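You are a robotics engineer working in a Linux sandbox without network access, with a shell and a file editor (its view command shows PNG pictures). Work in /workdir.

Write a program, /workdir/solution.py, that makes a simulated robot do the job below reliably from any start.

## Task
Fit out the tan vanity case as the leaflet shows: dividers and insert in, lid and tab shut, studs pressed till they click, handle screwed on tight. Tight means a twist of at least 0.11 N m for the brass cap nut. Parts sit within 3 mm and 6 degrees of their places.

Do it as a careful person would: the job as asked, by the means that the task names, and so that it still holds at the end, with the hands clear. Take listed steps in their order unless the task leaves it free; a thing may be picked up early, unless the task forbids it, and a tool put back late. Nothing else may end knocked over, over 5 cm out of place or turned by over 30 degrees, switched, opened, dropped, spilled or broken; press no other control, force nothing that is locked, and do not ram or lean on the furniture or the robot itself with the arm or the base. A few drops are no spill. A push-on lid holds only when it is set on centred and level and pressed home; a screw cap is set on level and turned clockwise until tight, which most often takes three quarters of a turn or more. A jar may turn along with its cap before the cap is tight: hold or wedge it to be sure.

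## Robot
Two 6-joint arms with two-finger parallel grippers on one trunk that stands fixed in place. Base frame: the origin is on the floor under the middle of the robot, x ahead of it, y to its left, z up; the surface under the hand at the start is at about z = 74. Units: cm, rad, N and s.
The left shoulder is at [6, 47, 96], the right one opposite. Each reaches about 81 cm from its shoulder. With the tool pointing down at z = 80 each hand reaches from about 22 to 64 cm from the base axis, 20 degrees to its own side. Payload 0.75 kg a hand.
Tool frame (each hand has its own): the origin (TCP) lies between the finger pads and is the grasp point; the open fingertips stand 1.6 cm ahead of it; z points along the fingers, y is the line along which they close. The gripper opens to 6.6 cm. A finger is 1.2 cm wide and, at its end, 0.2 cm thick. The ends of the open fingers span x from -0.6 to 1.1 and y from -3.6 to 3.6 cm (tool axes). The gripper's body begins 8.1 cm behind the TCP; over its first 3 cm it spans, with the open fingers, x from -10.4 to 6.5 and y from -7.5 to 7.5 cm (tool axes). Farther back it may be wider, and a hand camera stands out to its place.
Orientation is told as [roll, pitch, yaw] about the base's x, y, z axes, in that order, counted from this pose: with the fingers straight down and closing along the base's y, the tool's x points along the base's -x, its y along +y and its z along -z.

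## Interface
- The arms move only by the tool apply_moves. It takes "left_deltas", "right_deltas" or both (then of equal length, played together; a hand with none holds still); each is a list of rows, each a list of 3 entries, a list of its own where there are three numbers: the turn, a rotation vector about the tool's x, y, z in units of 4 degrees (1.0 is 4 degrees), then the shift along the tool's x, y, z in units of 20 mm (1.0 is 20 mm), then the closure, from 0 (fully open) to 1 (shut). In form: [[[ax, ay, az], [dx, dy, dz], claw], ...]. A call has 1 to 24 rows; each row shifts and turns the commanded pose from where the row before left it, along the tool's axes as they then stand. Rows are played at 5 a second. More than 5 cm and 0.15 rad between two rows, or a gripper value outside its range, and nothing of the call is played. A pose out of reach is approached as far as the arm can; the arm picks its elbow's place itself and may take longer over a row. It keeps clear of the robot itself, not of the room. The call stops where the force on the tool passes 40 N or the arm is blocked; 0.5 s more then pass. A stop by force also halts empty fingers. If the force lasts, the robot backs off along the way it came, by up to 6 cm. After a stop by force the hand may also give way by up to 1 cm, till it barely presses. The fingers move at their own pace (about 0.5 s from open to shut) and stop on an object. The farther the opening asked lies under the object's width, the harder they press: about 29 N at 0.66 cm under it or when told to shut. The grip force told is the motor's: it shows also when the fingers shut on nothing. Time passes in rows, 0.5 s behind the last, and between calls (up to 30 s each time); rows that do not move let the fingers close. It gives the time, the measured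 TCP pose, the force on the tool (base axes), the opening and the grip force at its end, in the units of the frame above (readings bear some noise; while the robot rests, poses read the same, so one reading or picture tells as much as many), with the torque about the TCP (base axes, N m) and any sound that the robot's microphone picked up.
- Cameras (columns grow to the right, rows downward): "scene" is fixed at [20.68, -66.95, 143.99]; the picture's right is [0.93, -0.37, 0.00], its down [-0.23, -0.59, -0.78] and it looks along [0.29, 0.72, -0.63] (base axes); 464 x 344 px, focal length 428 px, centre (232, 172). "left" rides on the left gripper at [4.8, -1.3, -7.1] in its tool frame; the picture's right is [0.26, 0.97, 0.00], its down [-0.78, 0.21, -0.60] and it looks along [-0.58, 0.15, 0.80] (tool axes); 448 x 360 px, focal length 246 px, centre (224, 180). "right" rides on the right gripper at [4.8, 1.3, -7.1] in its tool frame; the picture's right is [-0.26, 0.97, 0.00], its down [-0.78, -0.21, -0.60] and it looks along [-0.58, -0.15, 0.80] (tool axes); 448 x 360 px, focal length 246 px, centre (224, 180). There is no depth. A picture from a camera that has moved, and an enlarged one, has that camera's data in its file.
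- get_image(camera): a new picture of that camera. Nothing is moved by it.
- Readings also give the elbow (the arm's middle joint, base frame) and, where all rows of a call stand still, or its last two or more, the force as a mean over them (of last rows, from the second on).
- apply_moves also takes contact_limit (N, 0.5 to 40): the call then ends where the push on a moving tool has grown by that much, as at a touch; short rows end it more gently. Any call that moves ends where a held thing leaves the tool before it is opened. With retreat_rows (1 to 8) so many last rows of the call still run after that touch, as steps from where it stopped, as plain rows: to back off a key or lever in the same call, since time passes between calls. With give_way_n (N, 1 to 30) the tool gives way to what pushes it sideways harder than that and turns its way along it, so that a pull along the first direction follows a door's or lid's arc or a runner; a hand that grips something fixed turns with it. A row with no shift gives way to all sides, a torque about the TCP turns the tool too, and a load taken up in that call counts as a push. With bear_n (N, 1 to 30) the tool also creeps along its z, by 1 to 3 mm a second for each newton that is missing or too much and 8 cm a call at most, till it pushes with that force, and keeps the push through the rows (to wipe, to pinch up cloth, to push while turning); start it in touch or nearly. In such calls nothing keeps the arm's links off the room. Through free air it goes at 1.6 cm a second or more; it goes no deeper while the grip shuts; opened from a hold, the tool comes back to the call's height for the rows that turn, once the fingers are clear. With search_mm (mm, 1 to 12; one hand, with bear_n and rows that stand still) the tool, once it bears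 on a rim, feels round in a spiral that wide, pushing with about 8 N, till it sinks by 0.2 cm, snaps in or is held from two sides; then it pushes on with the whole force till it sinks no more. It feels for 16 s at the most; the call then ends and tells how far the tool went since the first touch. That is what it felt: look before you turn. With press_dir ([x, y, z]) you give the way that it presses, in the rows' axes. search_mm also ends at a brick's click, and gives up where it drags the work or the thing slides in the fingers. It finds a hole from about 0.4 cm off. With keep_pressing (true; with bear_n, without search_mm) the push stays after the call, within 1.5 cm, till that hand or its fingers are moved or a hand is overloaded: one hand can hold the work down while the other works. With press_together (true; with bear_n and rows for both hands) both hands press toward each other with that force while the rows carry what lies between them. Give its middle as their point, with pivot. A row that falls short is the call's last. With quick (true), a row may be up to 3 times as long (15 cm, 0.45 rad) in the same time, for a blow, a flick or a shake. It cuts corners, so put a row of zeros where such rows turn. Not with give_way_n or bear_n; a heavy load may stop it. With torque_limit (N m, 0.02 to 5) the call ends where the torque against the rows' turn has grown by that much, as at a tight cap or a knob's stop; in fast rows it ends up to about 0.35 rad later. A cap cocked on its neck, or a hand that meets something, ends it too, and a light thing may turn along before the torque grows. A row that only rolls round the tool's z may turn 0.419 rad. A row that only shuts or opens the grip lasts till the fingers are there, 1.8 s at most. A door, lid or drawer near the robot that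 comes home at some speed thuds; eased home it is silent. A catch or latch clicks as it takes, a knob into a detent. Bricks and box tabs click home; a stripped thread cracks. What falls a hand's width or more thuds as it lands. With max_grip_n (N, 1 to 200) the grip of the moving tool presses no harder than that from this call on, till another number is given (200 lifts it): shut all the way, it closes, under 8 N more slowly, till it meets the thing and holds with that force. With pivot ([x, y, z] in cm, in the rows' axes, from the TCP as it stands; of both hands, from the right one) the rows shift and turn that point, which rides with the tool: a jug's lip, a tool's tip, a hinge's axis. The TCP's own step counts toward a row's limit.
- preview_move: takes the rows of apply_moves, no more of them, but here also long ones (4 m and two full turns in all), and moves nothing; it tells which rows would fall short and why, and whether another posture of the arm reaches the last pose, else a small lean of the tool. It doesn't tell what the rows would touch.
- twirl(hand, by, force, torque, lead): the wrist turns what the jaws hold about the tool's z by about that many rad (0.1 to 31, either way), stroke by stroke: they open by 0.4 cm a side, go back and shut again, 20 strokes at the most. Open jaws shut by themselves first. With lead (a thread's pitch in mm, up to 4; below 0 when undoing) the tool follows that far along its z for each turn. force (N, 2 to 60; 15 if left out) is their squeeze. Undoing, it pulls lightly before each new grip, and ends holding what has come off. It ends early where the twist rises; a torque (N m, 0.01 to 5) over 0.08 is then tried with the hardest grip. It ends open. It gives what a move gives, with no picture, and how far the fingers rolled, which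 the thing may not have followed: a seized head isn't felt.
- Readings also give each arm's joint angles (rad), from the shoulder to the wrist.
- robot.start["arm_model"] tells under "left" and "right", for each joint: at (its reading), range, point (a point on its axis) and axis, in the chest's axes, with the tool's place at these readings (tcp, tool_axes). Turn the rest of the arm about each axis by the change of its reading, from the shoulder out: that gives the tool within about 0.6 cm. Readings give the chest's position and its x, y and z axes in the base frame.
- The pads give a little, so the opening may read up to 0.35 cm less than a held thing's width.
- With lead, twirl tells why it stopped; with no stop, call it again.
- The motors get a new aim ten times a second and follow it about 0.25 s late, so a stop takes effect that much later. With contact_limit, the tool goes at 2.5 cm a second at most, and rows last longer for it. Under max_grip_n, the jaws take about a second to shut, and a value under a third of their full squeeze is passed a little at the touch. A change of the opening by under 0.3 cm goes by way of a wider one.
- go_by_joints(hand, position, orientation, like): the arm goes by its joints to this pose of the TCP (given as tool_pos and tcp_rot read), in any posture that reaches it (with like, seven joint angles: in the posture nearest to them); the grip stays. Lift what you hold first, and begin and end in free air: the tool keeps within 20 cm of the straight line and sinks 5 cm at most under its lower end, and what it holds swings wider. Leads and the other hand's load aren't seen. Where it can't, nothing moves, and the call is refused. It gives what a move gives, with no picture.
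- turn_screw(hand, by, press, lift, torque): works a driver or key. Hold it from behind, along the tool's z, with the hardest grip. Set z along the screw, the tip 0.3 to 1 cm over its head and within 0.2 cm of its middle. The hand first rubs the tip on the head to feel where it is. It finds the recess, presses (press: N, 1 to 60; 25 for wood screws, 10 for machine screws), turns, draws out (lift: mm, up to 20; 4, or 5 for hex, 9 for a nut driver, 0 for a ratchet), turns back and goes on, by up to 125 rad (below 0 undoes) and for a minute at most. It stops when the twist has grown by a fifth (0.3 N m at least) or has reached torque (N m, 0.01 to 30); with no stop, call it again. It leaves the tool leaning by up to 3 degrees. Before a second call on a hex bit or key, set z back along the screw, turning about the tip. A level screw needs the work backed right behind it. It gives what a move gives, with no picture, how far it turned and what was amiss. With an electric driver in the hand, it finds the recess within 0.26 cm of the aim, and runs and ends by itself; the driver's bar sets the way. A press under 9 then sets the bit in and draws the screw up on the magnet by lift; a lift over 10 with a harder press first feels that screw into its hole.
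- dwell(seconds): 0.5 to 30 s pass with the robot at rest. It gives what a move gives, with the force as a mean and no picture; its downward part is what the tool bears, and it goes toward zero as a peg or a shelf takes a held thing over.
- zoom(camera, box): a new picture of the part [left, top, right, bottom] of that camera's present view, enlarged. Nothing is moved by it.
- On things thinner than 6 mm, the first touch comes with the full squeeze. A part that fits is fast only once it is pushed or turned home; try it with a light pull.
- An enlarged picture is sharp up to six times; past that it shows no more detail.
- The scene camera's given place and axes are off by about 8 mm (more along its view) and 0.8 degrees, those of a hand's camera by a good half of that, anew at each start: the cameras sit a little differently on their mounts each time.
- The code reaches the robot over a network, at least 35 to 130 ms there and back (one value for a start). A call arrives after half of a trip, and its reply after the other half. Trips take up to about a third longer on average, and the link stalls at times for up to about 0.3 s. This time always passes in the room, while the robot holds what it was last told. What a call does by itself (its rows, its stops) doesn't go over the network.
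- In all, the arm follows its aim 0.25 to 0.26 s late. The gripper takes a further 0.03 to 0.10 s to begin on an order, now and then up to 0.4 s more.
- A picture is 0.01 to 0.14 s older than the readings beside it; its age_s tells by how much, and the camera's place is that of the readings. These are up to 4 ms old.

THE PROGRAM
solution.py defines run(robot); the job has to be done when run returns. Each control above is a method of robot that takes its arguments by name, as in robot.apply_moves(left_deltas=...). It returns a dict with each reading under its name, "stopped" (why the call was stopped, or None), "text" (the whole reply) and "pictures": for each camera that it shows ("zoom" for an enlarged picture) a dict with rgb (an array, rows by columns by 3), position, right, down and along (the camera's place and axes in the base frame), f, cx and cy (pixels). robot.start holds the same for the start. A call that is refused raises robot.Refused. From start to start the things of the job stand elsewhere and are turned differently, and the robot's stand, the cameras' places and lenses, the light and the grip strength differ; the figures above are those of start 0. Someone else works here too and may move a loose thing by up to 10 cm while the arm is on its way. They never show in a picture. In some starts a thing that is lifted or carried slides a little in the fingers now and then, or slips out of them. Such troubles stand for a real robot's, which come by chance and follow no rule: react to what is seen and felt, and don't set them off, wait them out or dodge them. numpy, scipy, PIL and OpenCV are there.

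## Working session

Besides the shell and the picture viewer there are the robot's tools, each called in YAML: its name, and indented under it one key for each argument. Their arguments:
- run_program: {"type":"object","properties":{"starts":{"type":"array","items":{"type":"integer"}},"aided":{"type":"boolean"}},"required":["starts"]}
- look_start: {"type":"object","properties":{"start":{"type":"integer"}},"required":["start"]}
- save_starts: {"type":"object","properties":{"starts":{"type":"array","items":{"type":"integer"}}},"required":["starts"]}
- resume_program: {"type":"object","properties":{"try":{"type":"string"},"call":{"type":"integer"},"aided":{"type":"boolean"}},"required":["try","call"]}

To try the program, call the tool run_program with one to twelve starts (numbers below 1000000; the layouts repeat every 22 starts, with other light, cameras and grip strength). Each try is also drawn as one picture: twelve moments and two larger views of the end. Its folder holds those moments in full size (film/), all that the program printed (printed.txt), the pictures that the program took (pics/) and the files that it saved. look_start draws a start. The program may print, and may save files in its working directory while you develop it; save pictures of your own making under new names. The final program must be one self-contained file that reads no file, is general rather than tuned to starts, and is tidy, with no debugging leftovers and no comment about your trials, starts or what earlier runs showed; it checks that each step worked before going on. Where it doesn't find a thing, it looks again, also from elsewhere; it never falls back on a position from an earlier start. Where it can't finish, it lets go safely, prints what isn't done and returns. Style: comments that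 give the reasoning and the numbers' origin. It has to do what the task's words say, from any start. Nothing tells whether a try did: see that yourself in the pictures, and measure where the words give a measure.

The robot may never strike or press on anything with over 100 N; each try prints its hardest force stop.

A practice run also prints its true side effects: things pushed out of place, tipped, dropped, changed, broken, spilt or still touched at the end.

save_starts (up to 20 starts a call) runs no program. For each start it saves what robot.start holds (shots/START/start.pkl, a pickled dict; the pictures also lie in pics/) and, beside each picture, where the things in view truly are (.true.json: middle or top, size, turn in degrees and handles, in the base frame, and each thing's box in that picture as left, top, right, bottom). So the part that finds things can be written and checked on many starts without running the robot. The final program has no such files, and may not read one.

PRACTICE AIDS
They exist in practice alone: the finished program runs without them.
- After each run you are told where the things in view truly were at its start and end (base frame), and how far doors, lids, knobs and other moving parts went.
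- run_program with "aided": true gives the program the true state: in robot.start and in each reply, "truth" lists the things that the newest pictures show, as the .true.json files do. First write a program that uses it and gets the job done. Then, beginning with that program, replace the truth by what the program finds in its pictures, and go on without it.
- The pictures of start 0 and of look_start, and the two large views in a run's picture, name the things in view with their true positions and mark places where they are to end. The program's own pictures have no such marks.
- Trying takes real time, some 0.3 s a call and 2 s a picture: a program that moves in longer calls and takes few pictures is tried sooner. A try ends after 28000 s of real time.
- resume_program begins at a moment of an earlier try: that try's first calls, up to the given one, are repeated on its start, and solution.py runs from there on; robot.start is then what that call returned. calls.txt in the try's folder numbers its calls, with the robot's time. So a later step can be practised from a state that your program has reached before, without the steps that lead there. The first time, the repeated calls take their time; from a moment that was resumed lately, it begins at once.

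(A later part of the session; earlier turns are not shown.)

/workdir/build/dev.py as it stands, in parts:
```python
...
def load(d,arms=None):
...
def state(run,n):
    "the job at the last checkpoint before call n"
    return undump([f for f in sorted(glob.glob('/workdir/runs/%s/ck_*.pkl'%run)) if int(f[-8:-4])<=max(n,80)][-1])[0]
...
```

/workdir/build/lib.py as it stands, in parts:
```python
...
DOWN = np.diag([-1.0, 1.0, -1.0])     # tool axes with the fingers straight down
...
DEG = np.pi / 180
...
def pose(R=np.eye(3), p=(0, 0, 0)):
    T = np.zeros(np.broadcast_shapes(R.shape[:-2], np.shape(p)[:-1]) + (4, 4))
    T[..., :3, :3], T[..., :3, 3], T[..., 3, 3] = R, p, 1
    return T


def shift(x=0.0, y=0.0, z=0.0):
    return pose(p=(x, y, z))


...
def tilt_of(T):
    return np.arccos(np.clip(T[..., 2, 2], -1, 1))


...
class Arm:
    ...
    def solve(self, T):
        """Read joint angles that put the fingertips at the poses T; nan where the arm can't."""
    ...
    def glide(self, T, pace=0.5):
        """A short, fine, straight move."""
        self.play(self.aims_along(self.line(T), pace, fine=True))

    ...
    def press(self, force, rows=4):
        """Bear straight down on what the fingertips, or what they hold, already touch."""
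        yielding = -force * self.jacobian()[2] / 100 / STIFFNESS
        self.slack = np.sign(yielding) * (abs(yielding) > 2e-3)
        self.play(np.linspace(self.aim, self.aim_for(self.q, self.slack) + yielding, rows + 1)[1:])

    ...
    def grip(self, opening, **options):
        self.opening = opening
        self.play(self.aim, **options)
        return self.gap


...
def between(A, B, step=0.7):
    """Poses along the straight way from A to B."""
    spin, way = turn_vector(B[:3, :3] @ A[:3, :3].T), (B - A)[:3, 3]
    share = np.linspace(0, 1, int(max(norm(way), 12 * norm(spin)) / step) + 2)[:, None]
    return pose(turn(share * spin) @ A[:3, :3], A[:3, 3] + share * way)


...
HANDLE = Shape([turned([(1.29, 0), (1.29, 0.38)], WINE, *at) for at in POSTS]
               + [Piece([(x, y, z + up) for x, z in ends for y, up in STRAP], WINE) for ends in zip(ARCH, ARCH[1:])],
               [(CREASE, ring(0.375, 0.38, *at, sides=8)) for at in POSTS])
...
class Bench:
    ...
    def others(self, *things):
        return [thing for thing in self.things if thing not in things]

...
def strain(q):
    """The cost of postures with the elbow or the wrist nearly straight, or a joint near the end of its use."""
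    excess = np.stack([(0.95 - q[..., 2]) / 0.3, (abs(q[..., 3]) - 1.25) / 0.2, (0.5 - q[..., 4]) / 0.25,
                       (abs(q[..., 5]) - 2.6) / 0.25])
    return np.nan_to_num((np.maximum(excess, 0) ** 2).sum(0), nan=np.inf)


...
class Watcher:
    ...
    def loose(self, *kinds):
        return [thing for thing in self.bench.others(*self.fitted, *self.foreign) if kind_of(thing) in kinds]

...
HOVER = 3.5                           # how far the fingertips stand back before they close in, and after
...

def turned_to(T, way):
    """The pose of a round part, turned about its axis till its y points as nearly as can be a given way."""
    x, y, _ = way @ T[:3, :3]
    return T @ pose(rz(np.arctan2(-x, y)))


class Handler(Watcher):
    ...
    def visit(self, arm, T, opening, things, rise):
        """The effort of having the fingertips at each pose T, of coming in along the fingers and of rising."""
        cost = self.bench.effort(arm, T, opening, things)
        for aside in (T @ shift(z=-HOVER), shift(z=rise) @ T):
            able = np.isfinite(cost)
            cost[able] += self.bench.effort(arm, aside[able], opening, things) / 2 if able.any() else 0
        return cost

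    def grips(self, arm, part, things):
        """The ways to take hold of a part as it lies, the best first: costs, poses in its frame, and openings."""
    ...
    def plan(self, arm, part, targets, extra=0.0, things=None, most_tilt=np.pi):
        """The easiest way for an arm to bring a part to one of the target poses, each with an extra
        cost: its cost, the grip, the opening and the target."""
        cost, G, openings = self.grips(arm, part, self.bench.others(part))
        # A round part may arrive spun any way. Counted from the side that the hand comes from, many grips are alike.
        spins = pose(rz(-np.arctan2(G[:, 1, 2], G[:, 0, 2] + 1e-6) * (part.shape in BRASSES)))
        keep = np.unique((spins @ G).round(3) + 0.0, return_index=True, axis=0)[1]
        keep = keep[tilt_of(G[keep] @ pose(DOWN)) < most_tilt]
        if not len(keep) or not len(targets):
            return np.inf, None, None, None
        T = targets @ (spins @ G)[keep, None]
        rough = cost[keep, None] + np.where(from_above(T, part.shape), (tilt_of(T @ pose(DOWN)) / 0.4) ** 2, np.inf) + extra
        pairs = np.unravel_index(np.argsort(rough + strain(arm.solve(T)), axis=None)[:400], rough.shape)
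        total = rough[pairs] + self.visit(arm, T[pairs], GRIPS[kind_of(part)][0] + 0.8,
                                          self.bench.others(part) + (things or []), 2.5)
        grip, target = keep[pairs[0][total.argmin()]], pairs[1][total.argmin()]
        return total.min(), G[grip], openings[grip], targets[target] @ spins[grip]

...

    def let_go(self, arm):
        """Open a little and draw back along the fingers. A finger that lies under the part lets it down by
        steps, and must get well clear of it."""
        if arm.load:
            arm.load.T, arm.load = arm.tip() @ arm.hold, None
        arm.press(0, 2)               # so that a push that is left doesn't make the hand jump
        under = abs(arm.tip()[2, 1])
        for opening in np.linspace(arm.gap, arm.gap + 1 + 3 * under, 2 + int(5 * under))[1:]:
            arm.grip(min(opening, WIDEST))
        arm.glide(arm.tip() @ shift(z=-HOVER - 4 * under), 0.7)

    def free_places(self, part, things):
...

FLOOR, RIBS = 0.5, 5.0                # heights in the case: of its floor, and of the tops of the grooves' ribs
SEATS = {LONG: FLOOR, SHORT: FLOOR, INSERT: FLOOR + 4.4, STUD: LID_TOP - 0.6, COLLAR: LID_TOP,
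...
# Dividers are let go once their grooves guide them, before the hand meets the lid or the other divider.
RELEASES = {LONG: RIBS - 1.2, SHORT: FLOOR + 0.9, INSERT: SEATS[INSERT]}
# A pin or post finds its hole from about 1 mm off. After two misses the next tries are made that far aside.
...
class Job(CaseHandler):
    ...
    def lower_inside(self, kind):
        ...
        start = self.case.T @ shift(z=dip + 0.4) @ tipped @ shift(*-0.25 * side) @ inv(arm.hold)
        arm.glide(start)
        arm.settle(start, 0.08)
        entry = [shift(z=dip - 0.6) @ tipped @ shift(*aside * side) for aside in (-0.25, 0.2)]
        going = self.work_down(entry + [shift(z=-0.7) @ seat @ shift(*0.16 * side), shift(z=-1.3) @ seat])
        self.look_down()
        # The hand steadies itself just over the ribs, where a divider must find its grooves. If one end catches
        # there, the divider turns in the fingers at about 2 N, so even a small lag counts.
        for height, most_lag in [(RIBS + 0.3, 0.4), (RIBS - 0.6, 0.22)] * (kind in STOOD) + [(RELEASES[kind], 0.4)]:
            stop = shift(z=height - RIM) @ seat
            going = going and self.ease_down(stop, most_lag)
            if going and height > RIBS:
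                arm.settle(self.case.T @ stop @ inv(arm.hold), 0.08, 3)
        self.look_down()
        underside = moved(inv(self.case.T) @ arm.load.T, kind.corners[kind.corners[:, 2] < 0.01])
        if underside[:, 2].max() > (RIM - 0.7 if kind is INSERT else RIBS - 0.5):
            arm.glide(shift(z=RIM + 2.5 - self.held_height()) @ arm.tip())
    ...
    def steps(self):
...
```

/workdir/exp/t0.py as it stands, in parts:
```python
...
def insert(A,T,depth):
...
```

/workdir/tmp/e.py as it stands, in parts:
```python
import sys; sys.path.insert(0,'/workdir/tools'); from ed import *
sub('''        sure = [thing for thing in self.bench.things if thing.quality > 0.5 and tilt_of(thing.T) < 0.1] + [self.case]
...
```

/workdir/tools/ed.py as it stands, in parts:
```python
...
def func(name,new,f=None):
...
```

View /workdir/tmp/m.png

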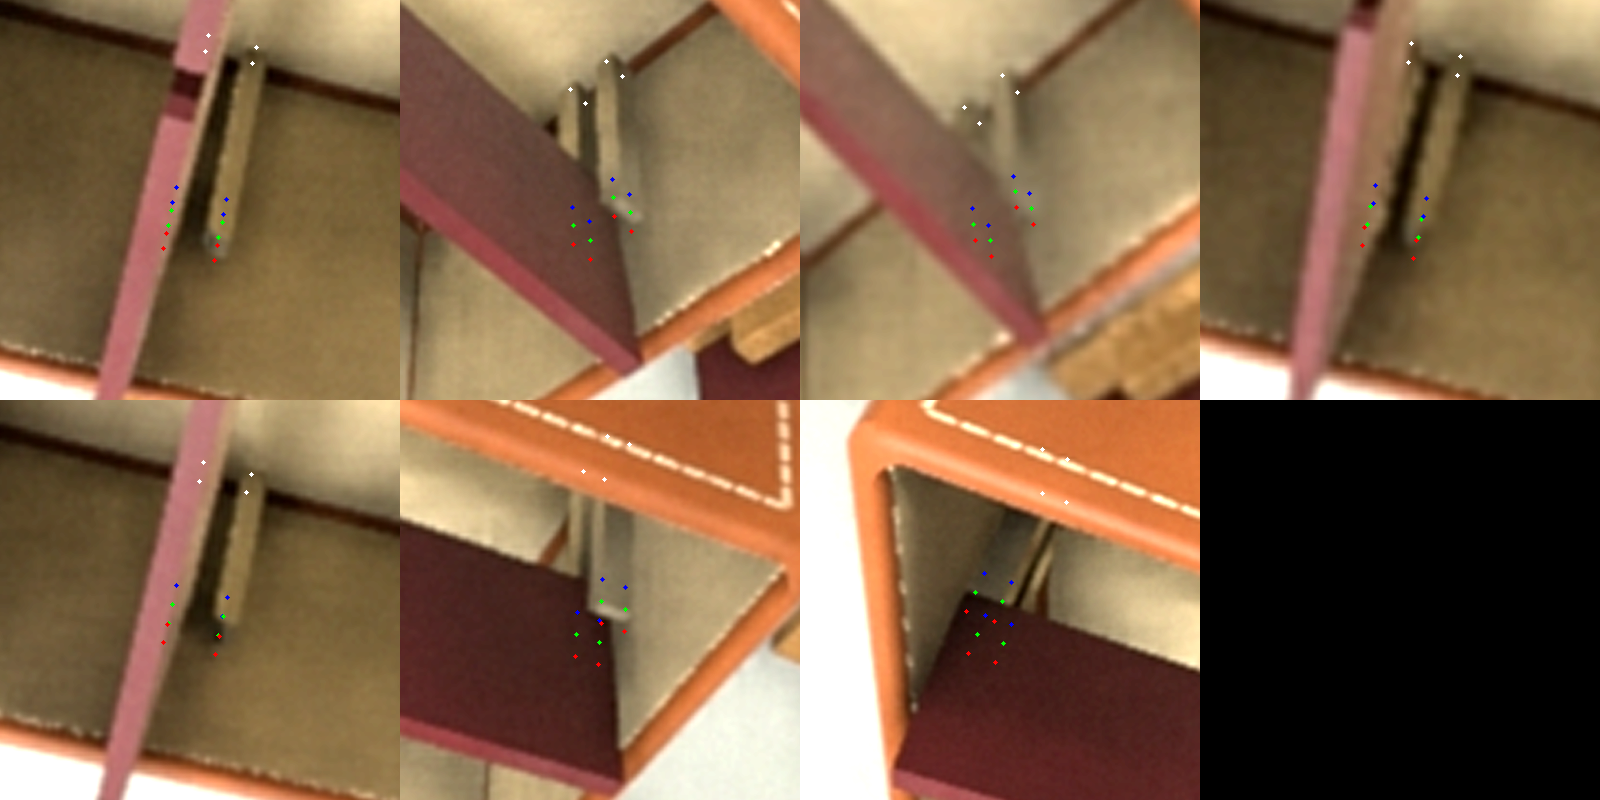

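```bash
cd /workdir; python - <<'E'
import sys; sys.path.insert(0,'/workdir/tools'); from ed import *
sub("FLOOR, RIBS = 0.5, 5.0 ","FLOOR, RIBS = 0.5, 4.7 ")
sub("LONG: RIBS - 1.2,","LONG: RIBS - 0.9,")
sub("[(RIBS + 0.3, 0.4), (RIBS - 0.6, 0.22)]","[(RIBS + 0.4, 0.4), (RIBS - 0.6, 0.22)]")
E
tools/fk 64 65 2>&1 | tail -12; tools/dev "tries=5,go_on=False,ck='044_start65/ck_0496.pkl',last=13"
```

```text
044_start64 stan l1 divi 2 divi 2 inse 0 lid tab stud 1 stud 3 stud 5 stud inf r1 0 coll 1 coll inf r1 1 hand 0 cap  inf r2 0 cap  inf r1 0 | 1073 s, cpu 26
the handle: out of the left arm's reach
the handle: out of the left arm's reach
hands: out of the left arm's reach
044_start65 stan l3 divi 2 divi 1 inse 0 lid tab stud 0 stud 0 stud 0 stud 1 coll 4 coll 10 r2 1 hand 19 l19 cap  0 cap  inf l4 inf l1 0 | 1040 s, cpu 30
/workdir/frozen/114852
```

resume_program:
  try: "044_start65"
  call: 496

```text
start 65: the program ran to its end; ended at 936 s after 61 calls; force stops 0; side effects: none; picture: runs/046_start65/film.png
truly, at the start (base frame, cm): tan vanity case middle [57.2, 23.0, 77.9], turned 88.0 degrees; long divider middle [41.9, 42.9, 76.8], turned 25.0 degrees; short divider middle [43.7, 38.9, 76.8], turned 25.0 degrees; cream jewellery insert middle [42.0, 21.3, 75.3], turned 84.0 degrees; leather handle middle [63.5, 3.6, 75.5], turned -117.0 degrees; brass handle collar middle [44.8, -13.6, 74.3], turned -27.0 degrees; brass handle collar middle [39.0, -12.1, 74.3], turned -13.0 degrees; brass cap nut middle [32.9, 20.1, 75.0], turned -156.0 degrees; brass cap nut middle [26.5, 0.0, 74.9], turned -86.0 degrees; closing tab middle [48.0, 23.4, 94.7], turned to 85.0 degrees (shut 0.0, open 100.0); vanity case lid middle [49.7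, 23.3, 87.1], turned to 102.0 degrees (shut 0.0, open 102.0); fittings board middle [38.0, -2.1, 74.5], turned -84.0 degrees; roller cheek middle [43.5, -23.5, 76.3], turned -90.0 degrees; divider stand middle [42.8, 40.9, 75.0], turned -65.0 degrees; white paint trough middle [28.7, -29.5, 75.5], turned -90.0 degrees; brass bearing middle [52.5, -23.5, 74.8], turned -90.0 degrees
truly, at the end (base frame, cm): tan vanity case middle [47.6, 27.3, 77.9], turned -156.0 degrees; leather handle middle [47.5, 27.3, 85.4], turned 24.0 degrees; brass handle collar middle [42.1, 24.7, 83.6], turned -75.0 degrees; brass handle collar middle [53.1, 29.7, 83.6], turned 1.0 degrees; brass cap nut middle [32.9, 20.1, 75.0], turned -156.0 degrees; brass cap nut middle [26.5, 0.0, 74.9], turned -86.0 degrees; brass corner stud middle [52.8, 34.1, 83.5], turned -68.0 degrees; brass corner stud middle [42.5, 20.5, 83.5], turned -20.0 degrees; brass corner stud middle [56.1, 26.6, 83.5], turned -7.0 degrees; brass corner stud middle [39.1, 27.9, 83.5], turned -113.0 degrees; closing tab middle [45.2, 32.5, 80.8], turned to 0.0 degrees (shut 0.0, open 100.0); trough lid middle [27.5, -40.8, 75.2], turned -90.0 degrees; brown oil bottle middle [30.8, 53.3, 77.3], turned -90.0 degrees; white paint trough middle [28.7, -29.5, 75.5], turned -90.0 degrees; vanity case lid middle [47.6, 27.3, 82.5], turned to -0.0 degrees (shut 0.0, open 102.0); roller base middle [41.2, -43.0, 78.0], turned -90.0 degrees
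truly, parts that move: closing tab turns from 0 (shut) to 100 (open) degrees: 85 at the start, 0 to 85 on the way, 0 at the end; vanity case lid turns from 0 (shut) to 102 (open) degrees: 102 at the start, -0 to 102 on the way, -0 at the end
```

```bash
cd /workdir; tools/o 046_start65 | grep -v settle
```

```text
#496 0s ===== 13 the handle cpu 1
#500 844s confirm 0.72 Ha[64.02 3.14 75.56] y63.1 t0
#500 844s fetch 18.87 55.00
#500 844s relay left 16.61 [32 14 74] 0.00 55.00
#502 849s hover 0.64 [0.21 0.26 0.27 0.15 -0.55 0.29] Ha[64.02 3.16 75.59] y63.4 t1
#506 854s grip 0.49
#510 861s hold [0.42 0.38 0.34 0.28 0.29 0.1 0.07] [-0.31 -0.31 0.61] Ha[32.36 14.02 78.14] y151.0 t1
#512 864s dip 1 0.28 [-0.09 -0.21 0 -0.38 0.05 -0.06]
#524 881s confirm 0.06 Ha[32.09 13.81 75.64] y148.7 t1
#536 904s confirm 0.76 Ha[31.13 12.6 75.48] y149.2 t0
#536 904s fetch 0.00 0.00
#538 906s hover 0.75 [0 -0.06 0.18 0.27 0.28 -0.03] Ha[31.14 12.58 75.5] y149.1 t0
#542 910s grip 1.50
#545 916s hold [0.73 0.71 0.67 0.63 0.61 0.14 0.42] [0.34 -0.17 0.2] Ha[48.22 26.94 88.05] y-156.1 t1
#545 916s case 0.63 [0.17 0.14 -0.45 -0.01 -0.02 0.06] Ca[48.35 27.02 77.82] y-156.2 t0
#547 918s dip 1 0.52 [-0.07 0.2 0 -0 -0.26 -0.17]
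#548 919s peck -0.75 [-0.88 0.29 -7.5 0.71 0.84 0.03] [0.5, -1.4, 2.7]
#549 920s worked -0.01 [-0.99 -0.02 -0.05 -0.02 0.57 -0.15] [8.4, -4.4, -1.0]
#556 931s case 0.51 [0.09 -0.76 0.48 -0.04 -0.09 -0.07] Ca[48.35 26.95 77.87] y-156.3 t0
#556 931s sits [0.62 0.62] [0.55 -0.75 0.8] 0.01 Ha[48.28 27 85.45] y-156.4 t0
#556 931s ===== end cpu 4
#557 936s end cpu 4
```

```bash
cd /workdir; python - <<'E'
import sys; sys.path.insert(0,'/workdir/tools'); from ed import *
sub('''def turned_to(T, way):''','''def drawn_back(T):
    """Where the fingertips go after letting go at T. A finger that lay under the part must get well clear of it."""
    return T @ pose(p=-(HOVER + 4 * abs(T[..., 2, 1:2])) * UP)


def turned_to(T, way):''')
sub("for aside in (T @ shift(z=-HOVER), shift(z=rise) @ T):","for aside in (drawn_back(T), shift(z=rise) @ T):")
func("let_go",'''    def let_go(self, arm):
        """Open a little and draw back along the fingers. A finger that lies under the part lets it down by steps."""
        if arm.load:
            arm.load.T, arm.load = arm.tip() @ arm.hold, None
        arm.press(0, 2)               # so that a push that is left doesn't make the hand jump
        under = abs(arm.tip()[2, 1])
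        for opening in np.linspace(arm.gap, arm.gap + 1 + 3 * under, 2 + int(5 * under))[1:]:
            arm.grip(min(opening, WIDEST))
        way = between(drawn_back(arm.tip()), arm.tip())
        arm.glide(way[np.isfinite(strain(arm.solve(way))).argmax()], 0.7)
''')
E
tools/fk 60 65 2>&1 | tail -12; tools/dev "tries=5,go_on=False"
```

```text
044_start60 stan l4 divi 2 divi 2 inse 0 lid tab stud 1 stud 6 r1 0 stud inf r3 0 stud inf r1 0 coll inf r4 1 coll inf r1 1 hand 0 cap  inf r0 0 cap  inf r1 0 | 1203 s, cpu 26
the handle: neither hand can take the handle
the handle: neither hand can take the handle
044_start65 stan l3 divi 2 divi 1 inse 0 lid tab stud 0 stud 0 stud 0 stud 1 coll 4 coll 10 r2 1 hand inf inf cap  0 cap  inf l4 1 | 973 s, cpu 27
/workdir/frozen/115308
```

```bash
cd /workdir; python - <<'E'
import sys; sys.path.insert(0,'/workdir/tools'); from ed import *
sub("for aside in (drawn_back(T), shift(z=rise) @ T):","for aside in (T @ shift(z=-HOVER), shift(z=rise) @ T):")
sub("""        grip, target = keep[pairs[0]""","""        total += 8 * np.isinf(strain(arm.solve(drawn_back(T[pairs]))))
        grip, target = keep[pairs[0]""")
E
tools/fk 21 65 2>&1 | tail -12; tools/dev "tries=5,go_on=False"; cd build; python - <<'E'
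from dev import *
J=state('044_start65',496); h=J.loose(HANDLE)[0]; T0=h.T
for dx,dy in ((0,0),(.5,0),(1,0),(0,-.5),(0,-1),(.7,-.7),(-.7,.7),(0,1),(-1,0)):
    h.T=shift(dx,dy)@T0
    print(dx,dy,h.middle,[(J.grips(a,h,J.bench.others(h))[0][:3],(tilt_of(J.grips(a,h,J.bench.others(h))[1][:3]@pose(DOWN))/DEG).round()) for a in J.arms])
E
```

```text
044_start65 stan l3 divi 2 divi 1 inse 0 lid tab stud 0 stud 0 stud 0 stud 1 coll 4 coll 10 r2 1 hand 19 l19 0 cap  0 cap  inf l4 1 | 1036 s, cpu 28
033_start21 stan l3 divi 2 divi 2 inse 0 lid tab stud 0 stud 0 stud 0 stud 1 coll 4 coll 10 r2 2 hand 19 l19 0 cap  0 cap  inf l9 inf l4 1 | 1069 s, cpu 30
/workdir/frozen/115345
0 0 [64.04  3.17 75.49] [(array([9.79]), array([55.])), (array([], dtype=float64), array([], dtype=float64))]
0.5 0 [64.54  3.17 75.49] [(array([ 9.61, 11.01]), array([55., 55.])), (array([], dtype=float64), array([], dtype=float64))]
1 0 [65.04  3.17 75.49] [(array([ 9.55, 10.43]), array([55., 55.])), (array([], dtype=float64), array([], dtype=float64))]
0 -0.5 [64.04  2.67 75.49] [(array([9.49]), array([55.])), (array([], dtype=float64), array([], dtype=float64))]
0 -1 [64.04  2.17 75.49] [(array([ 9.3 , 10.46]), array([55., 55.])), (array([], dtype=float64), array([], dtype=float64))]
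0.7 -0.7 [64.74  2.47 75.49] [(array([], dtype=float64), array([], dtype=float64)), (array([], dtype=float64), array([], dtype=float64))]
-0.7 0.7 [63.34  3.87 75.49] [(array([6.27, 6.28, 6.37]), array([45., 45., 48.])), (array([], dtype=float64), array([], dtype=float64))]
0 1 [64.04  4.17 75.49] [(array([6.34, 6.35, 6.44]), array([45., 45., 48.])), (array([], dtype=float64), array([], dtype=float64))]
-1 0 [63.04  3.17 75.49] [(array([6.27, 6.29, 6.41]), array([45., 45., 48.])), (array([], dtype=float64), array([], dtype=float64))]
```

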